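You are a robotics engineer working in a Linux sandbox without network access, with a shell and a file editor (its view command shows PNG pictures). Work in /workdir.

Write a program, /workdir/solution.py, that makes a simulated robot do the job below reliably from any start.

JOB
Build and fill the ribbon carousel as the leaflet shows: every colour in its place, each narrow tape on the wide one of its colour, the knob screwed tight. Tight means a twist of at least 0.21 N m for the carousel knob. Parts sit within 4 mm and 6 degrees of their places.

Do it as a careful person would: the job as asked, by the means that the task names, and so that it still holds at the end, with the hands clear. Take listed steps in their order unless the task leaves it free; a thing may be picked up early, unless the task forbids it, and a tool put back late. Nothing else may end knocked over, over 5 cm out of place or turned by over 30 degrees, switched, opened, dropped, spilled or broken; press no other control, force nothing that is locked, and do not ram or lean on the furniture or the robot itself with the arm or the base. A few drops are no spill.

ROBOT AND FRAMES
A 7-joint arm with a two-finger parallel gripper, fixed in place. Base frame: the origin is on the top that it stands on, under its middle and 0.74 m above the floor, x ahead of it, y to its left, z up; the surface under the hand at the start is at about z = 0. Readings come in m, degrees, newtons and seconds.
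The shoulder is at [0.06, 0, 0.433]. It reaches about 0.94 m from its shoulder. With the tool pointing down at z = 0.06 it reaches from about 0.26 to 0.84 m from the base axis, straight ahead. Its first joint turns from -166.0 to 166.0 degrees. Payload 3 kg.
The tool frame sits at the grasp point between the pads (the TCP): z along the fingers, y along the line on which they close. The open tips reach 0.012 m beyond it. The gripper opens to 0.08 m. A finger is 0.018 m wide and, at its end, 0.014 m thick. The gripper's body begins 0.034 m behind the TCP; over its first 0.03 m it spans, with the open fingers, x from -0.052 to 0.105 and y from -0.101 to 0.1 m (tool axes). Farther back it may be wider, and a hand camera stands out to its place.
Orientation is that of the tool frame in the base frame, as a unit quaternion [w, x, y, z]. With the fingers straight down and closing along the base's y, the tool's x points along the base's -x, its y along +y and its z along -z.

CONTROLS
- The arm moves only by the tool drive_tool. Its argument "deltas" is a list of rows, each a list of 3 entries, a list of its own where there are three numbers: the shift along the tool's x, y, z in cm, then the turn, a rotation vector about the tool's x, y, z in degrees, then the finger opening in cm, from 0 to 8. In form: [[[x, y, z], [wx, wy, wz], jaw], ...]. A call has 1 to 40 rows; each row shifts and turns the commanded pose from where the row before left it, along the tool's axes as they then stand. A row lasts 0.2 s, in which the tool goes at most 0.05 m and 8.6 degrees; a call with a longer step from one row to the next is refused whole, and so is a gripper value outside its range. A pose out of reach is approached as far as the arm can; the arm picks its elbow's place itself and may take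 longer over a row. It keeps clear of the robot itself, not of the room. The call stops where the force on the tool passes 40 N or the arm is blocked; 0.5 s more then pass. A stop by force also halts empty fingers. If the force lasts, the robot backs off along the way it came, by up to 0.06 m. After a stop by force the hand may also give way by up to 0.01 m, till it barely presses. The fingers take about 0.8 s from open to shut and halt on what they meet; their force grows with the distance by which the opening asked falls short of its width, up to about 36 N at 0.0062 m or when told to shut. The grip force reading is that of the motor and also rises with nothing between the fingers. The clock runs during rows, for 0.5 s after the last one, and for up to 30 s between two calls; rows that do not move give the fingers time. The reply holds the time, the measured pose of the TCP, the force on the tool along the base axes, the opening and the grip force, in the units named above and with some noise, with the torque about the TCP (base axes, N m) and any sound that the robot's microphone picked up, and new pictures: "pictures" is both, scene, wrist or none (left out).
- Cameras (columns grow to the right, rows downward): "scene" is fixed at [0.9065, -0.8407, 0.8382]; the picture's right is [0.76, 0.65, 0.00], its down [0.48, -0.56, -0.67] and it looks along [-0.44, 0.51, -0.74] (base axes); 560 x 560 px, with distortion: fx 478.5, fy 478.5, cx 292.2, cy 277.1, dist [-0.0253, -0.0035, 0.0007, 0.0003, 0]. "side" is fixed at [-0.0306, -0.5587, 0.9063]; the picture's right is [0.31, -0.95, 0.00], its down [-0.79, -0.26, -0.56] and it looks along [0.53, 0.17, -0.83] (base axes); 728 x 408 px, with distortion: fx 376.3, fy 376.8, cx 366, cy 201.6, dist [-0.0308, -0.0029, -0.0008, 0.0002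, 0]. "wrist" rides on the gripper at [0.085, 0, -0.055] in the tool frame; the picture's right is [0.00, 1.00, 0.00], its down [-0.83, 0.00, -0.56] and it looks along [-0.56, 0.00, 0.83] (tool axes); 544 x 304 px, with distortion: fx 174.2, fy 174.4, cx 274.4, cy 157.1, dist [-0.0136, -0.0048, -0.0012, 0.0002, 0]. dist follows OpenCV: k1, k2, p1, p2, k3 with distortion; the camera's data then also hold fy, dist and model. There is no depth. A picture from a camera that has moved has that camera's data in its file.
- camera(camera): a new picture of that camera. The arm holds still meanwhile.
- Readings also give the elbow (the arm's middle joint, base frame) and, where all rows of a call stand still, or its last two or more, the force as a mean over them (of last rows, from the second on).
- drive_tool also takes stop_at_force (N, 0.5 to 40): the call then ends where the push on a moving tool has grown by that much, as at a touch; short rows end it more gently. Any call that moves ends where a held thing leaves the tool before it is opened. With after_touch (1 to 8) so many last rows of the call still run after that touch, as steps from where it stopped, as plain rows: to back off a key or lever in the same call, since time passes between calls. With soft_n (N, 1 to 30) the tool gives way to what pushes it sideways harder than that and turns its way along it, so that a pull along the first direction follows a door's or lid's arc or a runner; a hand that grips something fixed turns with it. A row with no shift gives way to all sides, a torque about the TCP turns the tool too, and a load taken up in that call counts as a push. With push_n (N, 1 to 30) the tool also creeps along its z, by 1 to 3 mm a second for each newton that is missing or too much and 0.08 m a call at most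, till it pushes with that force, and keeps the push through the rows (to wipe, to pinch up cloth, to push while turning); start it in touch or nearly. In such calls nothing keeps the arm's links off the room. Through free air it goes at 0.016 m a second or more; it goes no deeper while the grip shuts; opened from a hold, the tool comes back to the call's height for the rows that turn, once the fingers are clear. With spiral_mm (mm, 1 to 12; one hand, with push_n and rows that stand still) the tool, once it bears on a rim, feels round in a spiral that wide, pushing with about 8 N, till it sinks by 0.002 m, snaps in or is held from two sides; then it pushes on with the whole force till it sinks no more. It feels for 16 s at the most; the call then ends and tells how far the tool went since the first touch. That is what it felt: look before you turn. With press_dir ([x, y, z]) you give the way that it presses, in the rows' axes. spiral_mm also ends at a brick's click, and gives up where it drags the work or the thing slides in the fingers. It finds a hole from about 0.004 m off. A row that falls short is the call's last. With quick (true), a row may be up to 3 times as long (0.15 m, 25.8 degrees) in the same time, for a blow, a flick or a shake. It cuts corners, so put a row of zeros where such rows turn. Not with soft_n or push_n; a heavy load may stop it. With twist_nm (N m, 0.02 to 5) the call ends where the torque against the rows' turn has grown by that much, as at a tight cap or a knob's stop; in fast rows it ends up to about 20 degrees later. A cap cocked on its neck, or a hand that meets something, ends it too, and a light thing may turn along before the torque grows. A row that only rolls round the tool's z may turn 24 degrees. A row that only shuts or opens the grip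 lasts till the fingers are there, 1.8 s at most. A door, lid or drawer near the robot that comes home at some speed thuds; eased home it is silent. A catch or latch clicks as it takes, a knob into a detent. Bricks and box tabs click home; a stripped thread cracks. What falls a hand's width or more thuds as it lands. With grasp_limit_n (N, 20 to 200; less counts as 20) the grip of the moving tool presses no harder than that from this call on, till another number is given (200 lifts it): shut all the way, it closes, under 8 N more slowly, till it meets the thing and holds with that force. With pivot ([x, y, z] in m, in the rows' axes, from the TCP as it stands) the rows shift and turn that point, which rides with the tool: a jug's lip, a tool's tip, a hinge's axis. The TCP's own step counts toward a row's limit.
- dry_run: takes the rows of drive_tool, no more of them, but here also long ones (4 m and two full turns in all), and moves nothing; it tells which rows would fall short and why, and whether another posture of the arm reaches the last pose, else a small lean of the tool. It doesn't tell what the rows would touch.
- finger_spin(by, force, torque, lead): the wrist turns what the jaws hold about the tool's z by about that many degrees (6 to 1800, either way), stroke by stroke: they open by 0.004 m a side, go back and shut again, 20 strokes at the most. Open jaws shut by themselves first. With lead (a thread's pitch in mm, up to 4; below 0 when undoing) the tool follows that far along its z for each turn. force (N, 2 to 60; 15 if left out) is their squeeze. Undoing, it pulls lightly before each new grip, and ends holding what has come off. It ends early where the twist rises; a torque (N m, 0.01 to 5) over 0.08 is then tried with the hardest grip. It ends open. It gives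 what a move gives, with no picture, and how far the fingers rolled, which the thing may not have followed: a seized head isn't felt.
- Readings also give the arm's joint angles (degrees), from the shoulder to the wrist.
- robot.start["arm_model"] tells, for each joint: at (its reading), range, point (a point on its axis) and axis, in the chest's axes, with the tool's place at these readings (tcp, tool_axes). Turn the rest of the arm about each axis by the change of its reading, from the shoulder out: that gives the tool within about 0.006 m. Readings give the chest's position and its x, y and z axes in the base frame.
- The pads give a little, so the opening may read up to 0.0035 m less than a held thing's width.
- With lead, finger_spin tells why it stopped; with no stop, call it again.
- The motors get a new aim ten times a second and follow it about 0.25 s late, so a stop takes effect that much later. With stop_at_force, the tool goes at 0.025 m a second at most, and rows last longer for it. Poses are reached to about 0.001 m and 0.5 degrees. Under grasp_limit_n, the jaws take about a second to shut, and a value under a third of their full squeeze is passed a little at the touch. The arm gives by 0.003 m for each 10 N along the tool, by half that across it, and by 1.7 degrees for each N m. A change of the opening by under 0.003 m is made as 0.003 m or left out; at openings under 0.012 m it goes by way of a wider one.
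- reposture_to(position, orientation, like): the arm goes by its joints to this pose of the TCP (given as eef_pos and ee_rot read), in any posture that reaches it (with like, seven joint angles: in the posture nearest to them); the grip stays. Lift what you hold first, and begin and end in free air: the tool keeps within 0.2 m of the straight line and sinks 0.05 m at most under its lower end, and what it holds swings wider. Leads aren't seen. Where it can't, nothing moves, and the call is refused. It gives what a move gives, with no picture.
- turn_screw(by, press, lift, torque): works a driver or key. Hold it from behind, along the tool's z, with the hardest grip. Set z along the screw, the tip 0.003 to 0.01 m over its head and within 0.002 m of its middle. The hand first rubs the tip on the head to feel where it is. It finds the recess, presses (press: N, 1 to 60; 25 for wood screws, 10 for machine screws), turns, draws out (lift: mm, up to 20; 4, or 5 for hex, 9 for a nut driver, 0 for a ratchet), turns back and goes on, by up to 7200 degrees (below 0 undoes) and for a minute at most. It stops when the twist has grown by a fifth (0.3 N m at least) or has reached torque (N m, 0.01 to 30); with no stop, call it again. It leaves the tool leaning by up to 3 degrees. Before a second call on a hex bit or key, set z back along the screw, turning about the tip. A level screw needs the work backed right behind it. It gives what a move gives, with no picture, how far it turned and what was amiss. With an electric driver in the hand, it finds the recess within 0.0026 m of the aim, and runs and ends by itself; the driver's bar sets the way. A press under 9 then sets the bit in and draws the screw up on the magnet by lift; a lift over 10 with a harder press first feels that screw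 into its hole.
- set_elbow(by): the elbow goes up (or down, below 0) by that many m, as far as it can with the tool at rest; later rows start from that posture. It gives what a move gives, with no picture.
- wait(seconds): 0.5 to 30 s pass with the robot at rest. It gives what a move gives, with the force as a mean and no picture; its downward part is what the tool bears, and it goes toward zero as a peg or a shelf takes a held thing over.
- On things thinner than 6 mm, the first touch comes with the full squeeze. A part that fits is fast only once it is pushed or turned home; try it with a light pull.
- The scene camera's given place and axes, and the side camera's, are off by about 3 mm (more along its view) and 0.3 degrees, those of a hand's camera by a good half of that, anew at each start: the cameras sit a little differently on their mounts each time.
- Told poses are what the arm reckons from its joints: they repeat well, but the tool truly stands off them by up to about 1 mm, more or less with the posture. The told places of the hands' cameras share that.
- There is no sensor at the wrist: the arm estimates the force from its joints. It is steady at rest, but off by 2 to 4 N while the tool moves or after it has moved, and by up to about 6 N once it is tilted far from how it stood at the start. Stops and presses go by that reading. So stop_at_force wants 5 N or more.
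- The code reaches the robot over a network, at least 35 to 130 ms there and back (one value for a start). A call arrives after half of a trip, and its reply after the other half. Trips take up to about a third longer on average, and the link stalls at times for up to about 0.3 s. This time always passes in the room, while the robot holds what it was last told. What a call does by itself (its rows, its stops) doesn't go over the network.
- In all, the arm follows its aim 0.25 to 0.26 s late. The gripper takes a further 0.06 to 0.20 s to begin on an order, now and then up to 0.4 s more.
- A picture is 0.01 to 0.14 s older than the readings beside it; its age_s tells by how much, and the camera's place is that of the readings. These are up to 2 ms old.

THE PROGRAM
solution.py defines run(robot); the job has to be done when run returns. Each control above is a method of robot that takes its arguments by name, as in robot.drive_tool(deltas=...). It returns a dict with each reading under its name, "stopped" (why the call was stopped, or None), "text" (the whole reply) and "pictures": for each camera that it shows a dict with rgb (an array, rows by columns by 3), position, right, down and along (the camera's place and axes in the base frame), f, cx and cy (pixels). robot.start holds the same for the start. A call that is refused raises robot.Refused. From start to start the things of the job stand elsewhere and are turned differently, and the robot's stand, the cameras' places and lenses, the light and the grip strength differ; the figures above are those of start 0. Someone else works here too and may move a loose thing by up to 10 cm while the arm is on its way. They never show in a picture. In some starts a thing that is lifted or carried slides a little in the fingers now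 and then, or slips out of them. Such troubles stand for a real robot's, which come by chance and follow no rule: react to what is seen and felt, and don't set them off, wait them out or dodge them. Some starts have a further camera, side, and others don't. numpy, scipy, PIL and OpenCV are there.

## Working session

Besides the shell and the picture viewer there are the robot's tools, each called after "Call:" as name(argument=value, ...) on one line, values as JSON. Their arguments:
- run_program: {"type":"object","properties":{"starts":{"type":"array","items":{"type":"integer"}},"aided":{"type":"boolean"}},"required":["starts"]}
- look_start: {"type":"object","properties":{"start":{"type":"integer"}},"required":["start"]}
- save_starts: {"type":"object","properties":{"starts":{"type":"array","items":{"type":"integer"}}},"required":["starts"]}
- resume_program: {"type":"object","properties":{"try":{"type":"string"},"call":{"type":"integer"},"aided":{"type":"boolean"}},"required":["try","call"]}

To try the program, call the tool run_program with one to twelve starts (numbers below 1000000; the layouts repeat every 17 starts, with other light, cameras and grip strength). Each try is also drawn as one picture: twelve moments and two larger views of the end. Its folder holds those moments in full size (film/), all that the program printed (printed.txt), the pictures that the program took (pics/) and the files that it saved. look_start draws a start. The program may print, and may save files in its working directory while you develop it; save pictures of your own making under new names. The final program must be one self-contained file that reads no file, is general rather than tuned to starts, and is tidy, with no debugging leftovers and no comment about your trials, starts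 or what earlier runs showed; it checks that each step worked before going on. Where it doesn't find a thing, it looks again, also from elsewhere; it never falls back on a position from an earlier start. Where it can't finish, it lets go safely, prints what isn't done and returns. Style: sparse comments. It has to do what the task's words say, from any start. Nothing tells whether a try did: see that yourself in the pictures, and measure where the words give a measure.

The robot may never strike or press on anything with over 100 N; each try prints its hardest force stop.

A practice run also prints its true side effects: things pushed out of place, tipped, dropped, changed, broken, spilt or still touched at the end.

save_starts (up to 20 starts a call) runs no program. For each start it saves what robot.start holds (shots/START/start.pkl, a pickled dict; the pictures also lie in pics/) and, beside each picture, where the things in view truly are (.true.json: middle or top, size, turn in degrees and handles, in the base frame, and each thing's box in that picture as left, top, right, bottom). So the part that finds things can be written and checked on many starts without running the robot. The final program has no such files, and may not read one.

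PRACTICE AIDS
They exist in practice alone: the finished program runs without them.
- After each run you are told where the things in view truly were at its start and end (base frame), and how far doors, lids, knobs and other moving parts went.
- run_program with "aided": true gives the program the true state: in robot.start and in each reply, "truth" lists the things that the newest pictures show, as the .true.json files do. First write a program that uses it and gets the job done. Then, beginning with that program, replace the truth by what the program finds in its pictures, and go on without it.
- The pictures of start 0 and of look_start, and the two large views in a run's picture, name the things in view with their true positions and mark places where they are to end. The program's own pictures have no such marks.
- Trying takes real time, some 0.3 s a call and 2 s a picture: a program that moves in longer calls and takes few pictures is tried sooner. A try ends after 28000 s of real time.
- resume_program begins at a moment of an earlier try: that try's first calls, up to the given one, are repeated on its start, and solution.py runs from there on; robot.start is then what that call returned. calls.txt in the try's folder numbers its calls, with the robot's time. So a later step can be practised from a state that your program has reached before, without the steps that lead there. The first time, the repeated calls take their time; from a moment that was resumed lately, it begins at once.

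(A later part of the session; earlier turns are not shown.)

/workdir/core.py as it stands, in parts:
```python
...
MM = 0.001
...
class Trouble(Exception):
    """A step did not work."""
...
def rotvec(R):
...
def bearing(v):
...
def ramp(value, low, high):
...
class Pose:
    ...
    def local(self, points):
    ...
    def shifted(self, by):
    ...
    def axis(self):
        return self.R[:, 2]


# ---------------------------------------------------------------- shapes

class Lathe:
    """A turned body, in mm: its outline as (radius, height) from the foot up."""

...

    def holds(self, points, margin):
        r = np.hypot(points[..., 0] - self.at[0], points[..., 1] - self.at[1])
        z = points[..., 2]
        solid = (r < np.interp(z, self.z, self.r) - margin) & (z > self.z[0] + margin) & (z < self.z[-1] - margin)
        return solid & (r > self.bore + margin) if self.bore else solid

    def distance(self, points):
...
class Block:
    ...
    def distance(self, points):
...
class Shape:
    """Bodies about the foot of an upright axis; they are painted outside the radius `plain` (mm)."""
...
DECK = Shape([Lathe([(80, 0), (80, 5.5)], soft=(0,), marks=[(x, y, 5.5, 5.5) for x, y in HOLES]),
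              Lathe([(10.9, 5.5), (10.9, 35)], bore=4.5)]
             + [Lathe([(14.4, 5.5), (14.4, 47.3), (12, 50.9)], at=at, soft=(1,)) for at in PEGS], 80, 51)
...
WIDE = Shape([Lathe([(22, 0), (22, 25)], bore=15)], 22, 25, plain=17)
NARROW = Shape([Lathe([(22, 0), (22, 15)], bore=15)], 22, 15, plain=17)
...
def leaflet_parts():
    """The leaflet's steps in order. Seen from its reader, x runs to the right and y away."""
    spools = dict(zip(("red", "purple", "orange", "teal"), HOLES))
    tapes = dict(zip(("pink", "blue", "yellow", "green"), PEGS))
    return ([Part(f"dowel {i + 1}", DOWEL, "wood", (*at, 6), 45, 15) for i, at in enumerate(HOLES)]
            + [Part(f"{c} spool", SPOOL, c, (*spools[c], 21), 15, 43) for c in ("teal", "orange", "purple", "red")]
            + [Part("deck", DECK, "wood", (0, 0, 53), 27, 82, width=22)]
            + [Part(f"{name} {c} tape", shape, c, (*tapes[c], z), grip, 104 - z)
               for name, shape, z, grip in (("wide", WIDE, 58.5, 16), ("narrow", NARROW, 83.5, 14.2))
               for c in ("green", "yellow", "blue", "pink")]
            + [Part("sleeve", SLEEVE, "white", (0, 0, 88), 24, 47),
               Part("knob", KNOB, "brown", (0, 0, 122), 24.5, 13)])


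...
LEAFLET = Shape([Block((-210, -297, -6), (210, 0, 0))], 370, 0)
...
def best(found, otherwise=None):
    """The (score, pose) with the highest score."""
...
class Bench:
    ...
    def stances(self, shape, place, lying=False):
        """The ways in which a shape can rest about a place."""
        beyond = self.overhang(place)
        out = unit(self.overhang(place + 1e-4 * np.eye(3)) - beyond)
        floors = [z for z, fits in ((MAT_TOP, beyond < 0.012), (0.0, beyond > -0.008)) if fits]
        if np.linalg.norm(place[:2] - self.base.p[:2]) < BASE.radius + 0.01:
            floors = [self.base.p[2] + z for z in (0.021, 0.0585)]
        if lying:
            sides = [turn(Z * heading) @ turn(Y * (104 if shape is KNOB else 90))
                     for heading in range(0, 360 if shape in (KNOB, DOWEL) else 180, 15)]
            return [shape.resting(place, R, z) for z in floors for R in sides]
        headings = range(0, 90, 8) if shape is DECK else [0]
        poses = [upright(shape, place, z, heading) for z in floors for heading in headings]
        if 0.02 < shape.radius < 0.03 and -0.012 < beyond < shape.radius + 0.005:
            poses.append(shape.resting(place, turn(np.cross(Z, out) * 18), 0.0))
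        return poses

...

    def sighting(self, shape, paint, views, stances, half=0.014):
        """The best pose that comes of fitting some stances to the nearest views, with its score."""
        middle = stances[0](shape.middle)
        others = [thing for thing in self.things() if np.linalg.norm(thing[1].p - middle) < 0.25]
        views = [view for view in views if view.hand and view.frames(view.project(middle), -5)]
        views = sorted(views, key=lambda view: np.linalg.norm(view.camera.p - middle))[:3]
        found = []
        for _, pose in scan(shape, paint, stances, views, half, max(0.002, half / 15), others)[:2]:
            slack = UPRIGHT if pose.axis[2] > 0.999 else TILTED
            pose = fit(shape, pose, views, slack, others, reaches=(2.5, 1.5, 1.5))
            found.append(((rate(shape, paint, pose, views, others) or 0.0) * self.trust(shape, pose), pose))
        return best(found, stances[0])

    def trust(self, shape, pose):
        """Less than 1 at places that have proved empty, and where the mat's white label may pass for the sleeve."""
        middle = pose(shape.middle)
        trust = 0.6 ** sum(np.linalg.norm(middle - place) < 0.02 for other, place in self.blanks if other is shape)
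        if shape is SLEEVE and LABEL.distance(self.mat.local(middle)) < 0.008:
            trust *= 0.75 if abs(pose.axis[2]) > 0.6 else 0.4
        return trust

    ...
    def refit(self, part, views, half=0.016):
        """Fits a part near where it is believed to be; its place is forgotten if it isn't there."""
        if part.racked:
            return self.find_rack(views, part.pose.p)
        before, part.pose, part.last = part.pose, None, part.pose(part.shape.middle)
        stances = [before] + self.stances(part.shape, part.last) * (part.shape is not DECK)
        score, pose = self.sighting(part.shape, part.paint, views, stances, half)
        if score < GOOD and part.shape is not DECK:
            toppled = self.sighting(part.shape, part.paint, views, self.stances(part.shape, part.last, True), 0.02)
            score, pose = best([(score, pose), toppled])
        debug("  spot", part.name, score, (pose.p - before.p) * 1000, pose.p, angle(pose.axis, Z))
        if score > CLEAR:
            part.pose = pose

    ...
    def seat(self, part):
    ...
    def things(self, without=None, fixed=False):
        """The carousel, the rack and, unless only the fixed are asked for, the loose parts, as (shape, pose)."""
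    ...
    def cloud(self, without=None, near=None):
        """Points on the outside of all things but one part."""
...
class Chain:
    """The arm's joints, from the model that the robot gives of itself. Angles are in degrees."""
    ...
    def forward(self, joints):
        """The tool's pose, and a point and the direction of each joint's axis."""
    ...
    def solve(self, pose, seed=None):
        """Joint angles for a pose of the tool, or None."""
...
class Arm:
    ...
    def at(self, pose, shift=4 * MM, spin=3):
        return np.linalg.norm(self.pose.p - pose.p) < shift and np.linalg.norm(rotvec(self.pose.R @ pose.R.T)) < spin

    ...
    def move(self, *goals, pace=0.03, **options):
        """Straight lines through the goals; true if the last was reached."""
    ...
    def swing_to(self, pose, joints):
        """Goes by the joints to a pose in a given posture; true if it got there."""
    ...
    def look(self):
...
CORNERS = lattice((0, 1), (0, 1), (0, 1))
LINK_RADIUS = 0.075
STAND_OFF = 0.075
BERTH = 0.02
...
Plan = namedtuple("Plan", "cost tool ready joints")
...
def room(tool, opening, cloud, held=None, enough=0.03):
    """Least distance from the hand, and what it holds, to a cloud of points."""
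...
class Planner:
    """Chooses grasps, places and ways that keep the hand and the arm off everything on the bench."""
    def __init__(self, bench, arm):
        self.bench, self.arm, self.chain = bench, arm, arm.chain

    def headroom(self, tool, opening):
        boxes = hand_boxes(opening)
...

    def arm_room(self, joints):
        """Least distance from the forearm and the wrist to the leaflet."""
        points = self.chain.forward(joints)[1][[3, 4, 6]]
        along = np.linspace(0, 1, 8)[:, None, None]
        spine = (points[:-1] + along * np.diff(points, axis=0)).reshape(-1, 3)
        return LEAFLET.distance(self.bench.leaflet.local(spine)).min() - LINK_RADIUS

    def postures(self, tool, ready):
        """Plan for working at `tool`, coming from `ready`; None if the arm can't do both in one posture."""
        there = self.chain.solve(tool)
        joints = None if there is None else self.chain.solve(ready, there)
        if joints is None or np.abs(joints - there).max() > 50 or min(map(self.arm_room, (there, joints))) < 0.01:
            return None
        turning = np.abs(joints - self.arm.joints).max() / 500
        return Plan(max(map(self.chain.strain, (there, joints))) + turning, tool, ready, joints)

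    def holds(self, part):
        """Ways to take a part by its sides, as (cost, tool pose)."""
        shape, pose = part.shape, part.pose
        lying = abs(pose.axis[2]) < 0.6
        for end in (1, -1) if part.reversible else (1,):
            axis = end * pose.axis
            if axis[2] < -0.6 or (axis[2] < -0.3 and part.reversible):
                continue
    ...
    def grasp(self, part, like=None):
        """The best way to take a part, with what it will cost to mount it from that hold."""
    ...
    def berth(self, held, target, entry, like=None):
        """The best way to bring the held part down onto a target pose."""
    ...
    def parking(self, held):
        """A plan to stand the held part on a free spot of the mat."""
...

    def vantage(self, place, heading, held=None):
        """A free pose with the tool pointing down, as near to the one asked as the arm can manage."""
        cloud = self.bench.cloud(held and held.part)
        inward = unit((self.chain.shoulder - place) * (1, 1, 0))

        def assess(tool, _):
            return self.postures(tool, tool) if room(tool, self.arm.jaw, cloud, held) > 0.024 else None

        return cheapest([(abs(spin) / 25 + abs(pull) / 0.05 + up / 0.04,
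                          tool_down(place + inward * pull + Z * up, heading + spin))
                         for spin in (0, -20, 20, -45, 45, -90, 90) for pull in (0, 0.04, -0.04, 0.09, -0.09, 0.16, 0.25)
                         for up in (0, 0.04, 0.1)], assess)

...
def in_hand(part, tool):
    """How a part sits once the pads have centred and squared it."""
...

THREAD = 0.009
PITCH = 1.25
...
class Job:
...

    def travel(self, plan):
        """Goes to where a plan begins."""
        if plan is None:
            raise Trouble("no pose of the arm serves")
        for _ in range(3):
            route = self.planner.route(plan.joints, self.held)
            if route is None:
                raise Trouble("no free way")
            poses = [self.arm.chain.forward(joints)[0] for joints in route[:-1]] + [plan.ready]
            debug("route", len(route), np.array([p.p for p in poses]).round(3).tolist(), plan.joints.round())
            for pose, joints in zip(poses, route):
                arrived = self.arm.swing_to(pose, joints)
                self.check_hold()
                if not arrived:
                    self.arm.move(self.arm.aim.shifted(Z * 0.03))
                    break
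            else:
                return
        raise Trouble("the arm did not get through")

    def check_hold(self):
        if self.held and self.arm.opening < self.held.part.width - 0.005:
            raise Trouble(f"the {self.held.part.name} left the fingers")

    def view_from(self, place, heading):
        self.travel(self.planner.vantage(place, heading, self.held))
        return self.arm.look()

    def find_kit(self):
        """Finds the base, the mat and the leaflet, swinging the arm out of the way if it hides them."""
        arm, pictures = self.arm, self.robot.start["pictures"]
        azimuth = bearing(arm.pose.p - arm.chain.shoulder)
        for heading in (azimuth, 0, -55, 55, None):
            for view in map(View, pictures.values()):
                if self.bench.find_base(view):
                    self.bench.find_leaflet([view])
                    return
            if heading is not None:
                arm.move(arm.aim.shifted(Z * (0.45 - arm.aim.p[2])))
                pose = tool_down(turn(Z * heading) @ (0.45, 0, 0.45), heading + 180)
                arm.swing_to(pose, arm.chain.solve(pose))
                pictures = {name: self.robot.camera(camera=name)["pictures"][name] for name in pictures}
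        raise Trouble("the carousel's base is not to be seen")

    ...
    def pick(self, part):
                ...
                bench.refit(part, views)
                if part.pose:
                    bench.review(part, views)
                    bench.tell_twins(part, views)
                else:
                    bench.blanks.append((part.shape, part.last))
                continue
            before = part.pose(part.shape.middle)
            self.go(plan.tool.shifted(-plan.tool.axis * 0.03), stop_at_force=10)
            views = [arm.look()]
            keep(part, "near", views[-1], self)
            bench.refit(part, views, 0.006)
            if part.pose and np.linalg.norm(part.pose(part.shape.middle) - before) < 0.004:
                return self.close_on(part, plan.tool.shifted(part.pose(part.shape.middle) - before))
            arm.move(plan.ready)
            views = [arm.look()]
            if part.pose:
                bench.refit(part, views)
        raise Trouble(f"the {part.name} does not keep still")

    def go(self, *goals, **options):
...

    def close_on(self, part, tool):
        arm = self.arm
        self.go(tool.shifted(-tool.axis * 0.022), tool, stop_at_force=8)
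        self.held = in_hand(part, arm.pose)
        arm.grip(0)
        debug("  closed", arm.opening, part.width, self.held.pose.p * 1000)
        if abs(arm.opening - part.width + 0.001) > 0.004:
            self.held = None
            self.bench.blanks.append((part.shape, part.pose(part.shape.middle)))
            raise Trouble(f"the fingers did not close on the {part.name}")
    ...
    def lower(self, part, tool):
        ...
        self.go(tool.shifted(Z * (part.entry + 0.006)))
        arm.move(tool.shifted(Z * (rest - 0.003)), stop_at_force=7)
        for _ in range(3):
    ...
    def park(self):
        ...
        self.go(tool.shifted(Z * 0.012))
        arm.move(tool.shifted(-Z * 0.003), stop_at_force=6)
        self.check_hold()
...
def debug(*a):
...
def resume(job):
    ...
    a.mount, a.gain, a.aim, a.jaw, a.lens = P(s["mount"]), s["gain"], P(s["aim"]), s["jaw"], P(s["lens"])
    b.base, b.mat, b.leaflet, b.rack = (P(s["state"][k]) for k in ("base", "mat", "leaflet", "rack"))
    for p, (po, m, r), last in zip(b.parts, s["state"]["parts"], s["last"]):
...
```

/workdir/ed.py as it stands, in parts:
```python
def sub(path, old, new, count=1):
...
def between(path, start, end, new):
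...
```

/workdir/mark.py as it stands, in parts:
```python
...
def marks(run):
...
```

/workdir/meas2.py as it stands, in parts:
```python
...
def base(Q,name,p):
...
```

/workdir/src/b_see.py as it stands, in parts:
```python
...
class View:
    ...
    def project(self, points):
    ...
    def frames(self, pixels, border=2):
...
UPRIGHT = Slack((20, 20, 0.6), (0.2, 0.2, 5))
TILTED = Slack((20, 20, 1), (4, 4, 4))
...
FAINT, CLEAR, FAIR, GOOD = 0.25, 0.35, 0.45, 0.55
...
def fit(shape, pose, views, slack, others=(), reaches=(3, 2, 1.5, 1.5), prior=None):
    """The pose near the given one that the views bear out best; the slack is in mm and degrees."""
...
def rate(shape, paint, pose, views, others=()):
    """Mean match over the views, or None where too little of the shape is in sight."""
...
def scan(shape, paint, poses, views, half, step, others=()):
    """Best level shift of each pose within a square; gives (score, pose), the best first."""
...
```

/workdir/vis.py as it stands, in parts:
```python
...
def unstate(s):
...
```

View /workdir/view/b.png

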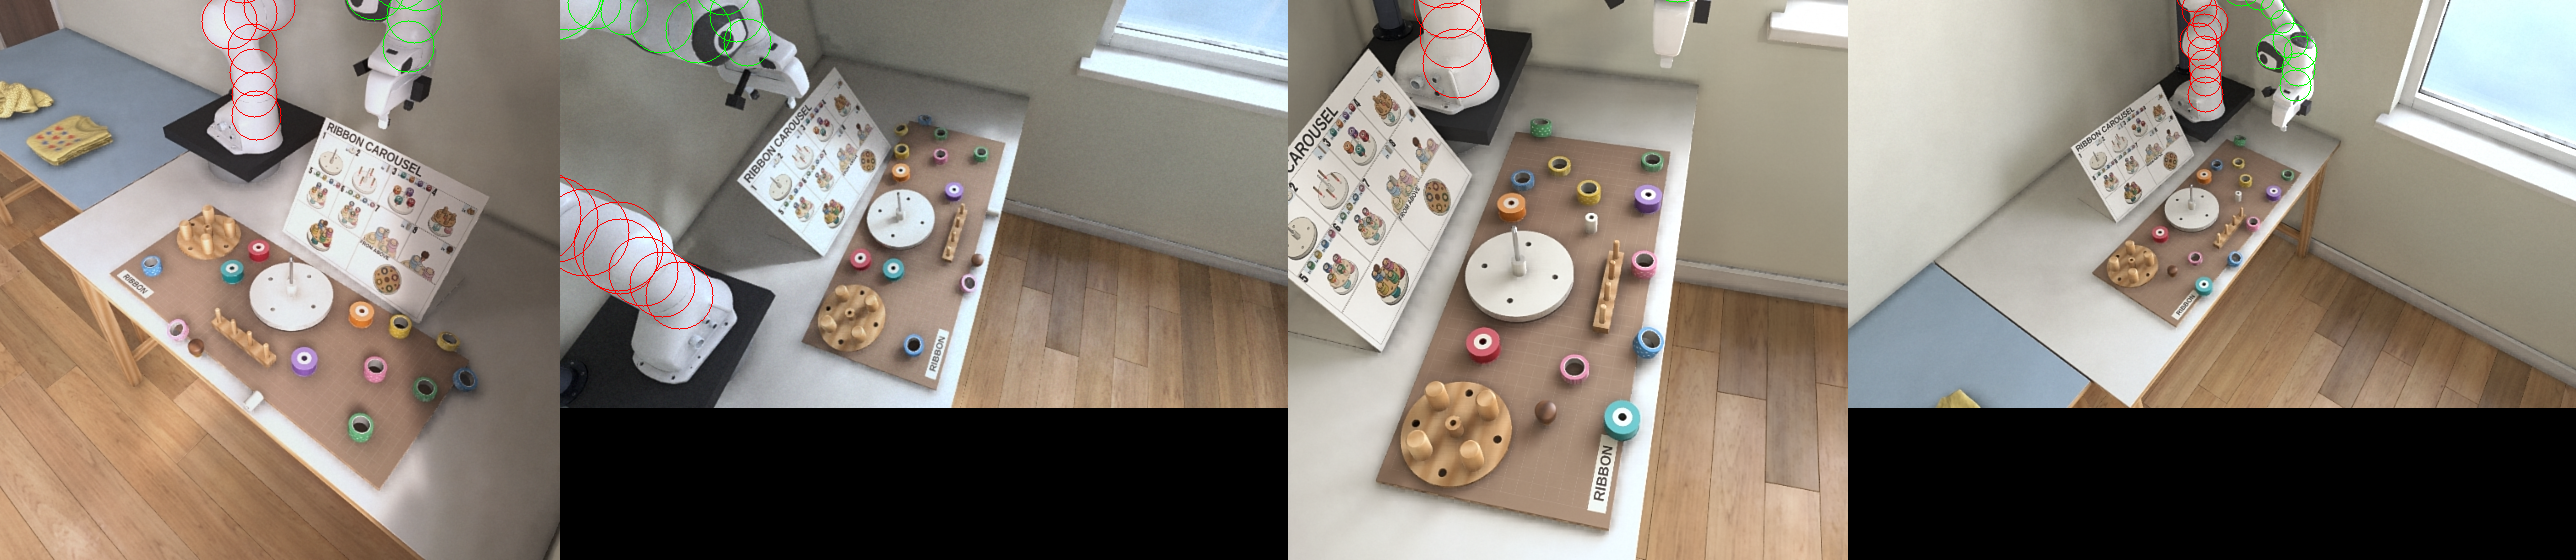

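```bash
cd /workdir
python3 - <<'EOF'
from ed import *
b,c,d,e,f='b_see.py','c_world.py','d_arm.py','e_plan.py','f_job.py'
sub(e,'LINK_RADIUS = 0.075\n','''# Balls that fill the arm's links, in mm: along a joint's axis, along the next one's, radius.
FOREARM = np.array([(0, 80, 55), (-60, 88, 38), (-110, 80, 38), (-160, 55, 45), (-210, 10, 60), (0, 0, 55)]) * MM
WRIST = np.array([(0, -140, 50), (0, -85, 50)]) * MM
COLUMN = np.array([(-260, 0, 70), (-200, 0, 62), (-140, 0, 62), (-80, 0, 62), (0, -65, 63), (0, 0, 63), (0, 65, 63)]) * MM
BUILT = Shape([Lathe([(88, 0), (88, 106)]), Lathe([(16, 106), (16, 160)])], 88, 160)
''')
between(e,'    def arm_room','    def holds','''    def arm_room(self, joints):
        """Least distance from the forearm and the wrist to the leaflet, the carousel, the kit and the robot's column."""
        _, points, axes = self.chain.forward(joints)
        balls = np.vstack([points[5] + FOREARM[:, :2] @ axes[4:6], points[6] + WRIST[:, :2] @ axes[5:7]])
        column = points[0] + COLUMN[:, :2] @ axes[:2]
        gaps = [LEAFLET.distance(self.bench.leaflet.local(balls)) - 0.01, BUILT.distance(self.bench.base.local(balls)),
                balls[:, 2] - 0.06, (np.linalg.norm(balls[:, None] - column, axis=2) - COLUMN[:, 2]).min(1)]
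        return (np.min(gaps, axis=0) - np.r_[FOREARM[:, 2], WRIST[:, 2]]).min()

    def postures(self, tool, ready):
        """Plan for working at `tool`, coming from `ready`; None if the arm can't do both in one posture."""
        there = self.chain.solve(tool)
        joints = None if there is None else self.chain.solve(ready, there)
        if joints is None or np.abs(joints - there).max() > 50:
            return None
        free = min(map(self.arm_room, (there, joints)))
        if free < 0.014:
            return None
        failures = sum(alike(ready, pose, 0.035, 25) for pose in self.shunned)
        cost = np.abs(joints - self.arm.joints).max() / 500 + 2 * ramp(free, 0.04, 0.014) + 5 * failures
        return Plan(cost + max(map(self.chain.strain, (there, joints))), tool, ready, joints)

''')
sub(e,'''        self.bench, self.arm, self.chain = bench, arm, arm.chain
''','''        self.bench, self.arm, self.chain = bench, arm, arm.chain
        self.shunned = []
''')
sub('a_head.py','''        return self.R[:, 2]

''','''        return self.R[:, 2]


def alike(a, b, shift, spin):
    return np.linalg.norm(a.p - b.p) < shift and np.linalg.norm(rotvec(a.R @ b.R.T)) < spin

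''')
sub(d,'return np.linalg.norm(self.pose.p - pose.p) < shift and np.linalg.norm(rotvec(self.pose.R @ pose.R.T)) < spin','return alike(self.pose, pose, shift, spin)')
between(f,'    def travel','    def check_hold','''    def travel(self, plan):
        """Goes to where a plan begins. A way that fails is retraced, and its goal shunned from then on."""
        arm = self.arm
        if plan is None:
            raise Trouble("no pose of the arm serves")
        route = self.planner.route(plan.joints, self.held) or []
        poses = [arm.chain.forward(joints)[0] for joints in route[:-1]] + [plan.ready]
        debug("route", len(route), np.array([p.p for p in poses]).round(3).tolist(), plan.joints.round())
        for pose, joints in zip(poses, route):
            before = arm.pose, arm.joints
            arrived = arm.swing_to(pose, joints)
            self.check_hold()
            if not arrived:
                arm.swing_to(*before)
                break
        if not (route and arm.at(plan.ready)):
            self.planner.shunned.append(plan.ready)
            raise Trouble("the arm did not get through")

''')
between(f,'    def view_from','    def find_kit','''    def view_from(self, place, heading):
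        for _ in range(3):
            try:
                self.travel(self.planner.vantage(place, heading))
                break
            except Trouble:
                self.arm.move(self.arm.aim.shifted(Z * 0.03), stop_at_force=10)
        return self.arm.look()

''')
sub(e,'def vantage(self, place, heading, held=None):','def vantage(self, place, heading):')
sub(e,'''        cloud = self.bench.cloud(held and held.part)
        inward''','''        cloud = self.bench.cloud()
        inward''')
sub(e,'room(tool, self.arm.jaw, cloud, held) > 0.024','room(tool, self.arm.jaw, cloud) > 0.024')
sub(f,'''            self.go(plan.tool.shifted(-plan.tool.axis * 0.03), stop_at_force=10)
''','''            self.approach(plan, plan.tool.shifted(-plan.tool.axis * 0.03))
''')
sub(f,'return self.close_on(part, plan.tool.shifted(part.pose(part.shape.middle) - before))','''tool = plan.tool.shifted(part.pose(part.shape.middle) - before)
                self.approach(plan, tool.shifted(-tool.axis * 0.022), tool)
                return self.close_on(part, tool)''')
sub(f,'''    def close_on(self, part, tool):
        arm = self.arm
        self.go(tool.shifted(-tool.axis * 0.022), tool, stop_at_force=8)
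''','''    def approach(self, plan, *goals):
        if not self.arm.move(*goals, stop_at_force=8):
            self.planner.shunned.append(plan.ready)
            raise Trouble("the hand was held up")

    def close_on(self, part, tool):
        arm = self.arm
''')
sub(f,'arm.move(tool.shifted(Z * (rest - 0.003)), stop_at_force=7)','arm.move(tool.shifted(Z * (rest - 0.003)), pace=0.003, stop_at_force=7)')
sub(f,'arm.move(tool.shifted(-Z * 0.003), stop_at_force=6)','arm.move(tool.shifted(-Z * 0.003), pace=0.003, stop_at_force=6)')
sub(f,'THREAD = 0.009','THREAD = 0.0085')
sub(c,'(0, 0, 53), 27, 82, width=22)','(0, 0, 53.6), 27, 81.5, width=22)')
sub(c,'grip, 104 - z)','grip, 104.6 - z)')
sub(c,'(("wide", WIDE, 58.5, 16), ("narrow", NARROW, 83.5, 14.2))','(("wide", WIDE, 59.5, 16), ("narrow", NARROW, 84.5, 14.2))')
sub(c,'(0, 0, 88), 24, 47)','(0, 0, 89), 24, 46)')
sub(c,'(0, 0, 122), 24.5, 13)','(0, 0, 123), 24.5, 12)')
sub(c,'(0.021, 0.0585)','(0.021, 0.0595)')
between(c,'    def sighting(','    def trust','''    def sighting(self, shape, paint, views, stances, half=0.014, slack=None):
        """The best pose that comes of fitting some stances to the nearest views, with its score."""
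        middle = stances[0](shape.middle)
        others = [thing for thing in self.things() if np.linalg.norm(thing[1].p - middle) < 0.25]
        views = [view for view in views if view.hand and view.frames(view.project(middle), -5)]
        views = sorted(views, key=lambda view: np.linalg.norm(view.camera.p - middle))[:3]
        found = []
        for _, pose in scan(shape, paint, stances, views, half, max(0.002, half / 15), others)[:2]:
            pose = fit(shape, pose, views, slack or (UPRIGHT if pose.axis[2] > 0.999 else TILTED), others, (2.5, 1.5, 1.5))
            found.append(((rate(shape, paint, pose, views, others) or 0.0) * self.trust(shape, pose), pose))
        return best(found, stances[0])

''')
sub(c,'''        stances = [before] + self.stances(part.shape, part.last) * (part.shape is not DECK)
        score, pose = self.sighting(part.shape, part.paint, views, stances, half)
        if score < GOOD and part.shape is not DECK:
            toppled = self.sighting(part.shape, part.paint, views, self.stances(part.shape, part.last, True), 0.02)
            score, pose = best([(score, pose), toppled])
''','''        score, pose = self.sighting(part.shape, part.paint, views, [before], half, UPRIGHT)
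        for lying in (False, True) * (part.shape is not DECK):
            if score < GOOD or not lying:
                stances = self.stances(part.shape, part.last, lying)
                score, pose = best([(score, pose), self.sighting(part.shape, part.paint, views, stances, half + 0.004 * lying)])
''')
sub('z_debug.py','''    b.base, b.mat,''','''    job.planner.shunned = []
    b.base, b.mat,''')
EOF
./build.sh; cat > t8.py <<'EOF'
from vis import *
import core,mark,time,sys
core.debug=lambda *a: None
class FA: pass
def setup(run,tag,k=0):
    m=mark.marks(run); s=[x for x in m if x['tag']==tag][k]; b,_=unstate(s['state'])
    a=FA(); a.chain=Chain(m[0]['start']); a.pose=a.aim=Pose(*s['aim']); a.joints=a.chain.solve(a.pose); a.jaw=a.opening=s['jaw']
    return b,a,Planner(b,a),next(p for p in b.parts if p.name==tag)
if __name__=='__main__':
  for run,tag in (('019_start0','sleeve'),('019_start10','wide green tape')):
    b,a,pl,p=setup(run,tag)
    for i in range(3):
        t=time.time(); plan=pl.grasp(p)
        if not plan: print('none'); break
        h=in_hand(p,plan.tool); m=pl.berth(h,b.seat(p),p.entry); pk=pl.parking(h)
        print(tag,round(plan.cost,1),plan.tool.axis.round(2),round(bearing(plan.tool.R[:,0])),plan.joints.round(),round(pl.arm_room(plan.joints),3),'held',(h.pose.p*1000).round(),'mount',m and round(m.cost,1),'park',pk and round(pk.cost,1),round(time.time()-t,1))
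        pl.shunned.append(plan.ready)
EOF
python3 t8.py
```

```text
none
wide green tape 6.6 [-0.5   0.29 -0.82] 150 [ -8.  21.  -1. 163.  23.  31.  -3.] 0.128 held [-9. -0. 19.] mount 1.9 park 0.9 5.9
wide green tape 6.6 [-0.5  -0.29 -0.82] -150 [  9.  21.   1. 163. -22.  32.   3.] 0.112 held [-9.  0. 19.] mount 1.9 park 0.9 5.9
wide green tape 6.7 [-0.42 -0.07 -0.91] 10 [   2.   17.   -1.  171.  -11.   17. -177.] 0.084 held [ 7. -0. 18.] mount 2.9 park 0.8 4.8
```

```bash
cd /workdir && wc -l src/*.py && cat build.sh && cat ed.py && ls runs | tail -30
```

```text
  236 src/a_head.py
  275 src/b_see.py
  305 src/c_world.py
  156 src/d_arm.py
  257 src/e_plan.py
  399 src/f_job.py
  110 src/z_debug.py
 1738 total
#!/bin/bash
cd /workdir; cat src/*.py > core.py; [ "$1" = "-n" ] || cp core.py solution.py; python3 -m py_compile core.py
def sub(path, old, new, count=1):
    path='/workdir/src/'+path if '/' not in path else path
    s=open(path).read()
    assert s.count(old)>=1, (path, old)
    open(path,'w').write(s.replace(old,new,count))
def between(path, start, end, new):
    path='/workdir/src/'+path if '/' not in path else path
    s=open(path).read(); i=s.index(start); j=s.index(end,i) if end else len(s)
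    open(path,'w').write(s[:i]+new+s[j:])
002_start1
003_start0
004_start15
005_start15
006_start15
007_start15
008_start10
009_start10
010_start1
010_start3
011_start14
012_start14
013_start14
013_start7
014_start14
014_start2
014_start5
014_start7
015_start7
016_start7
017_start7
018_start14
019_start0
019_start10
019_start4
019_start9
```

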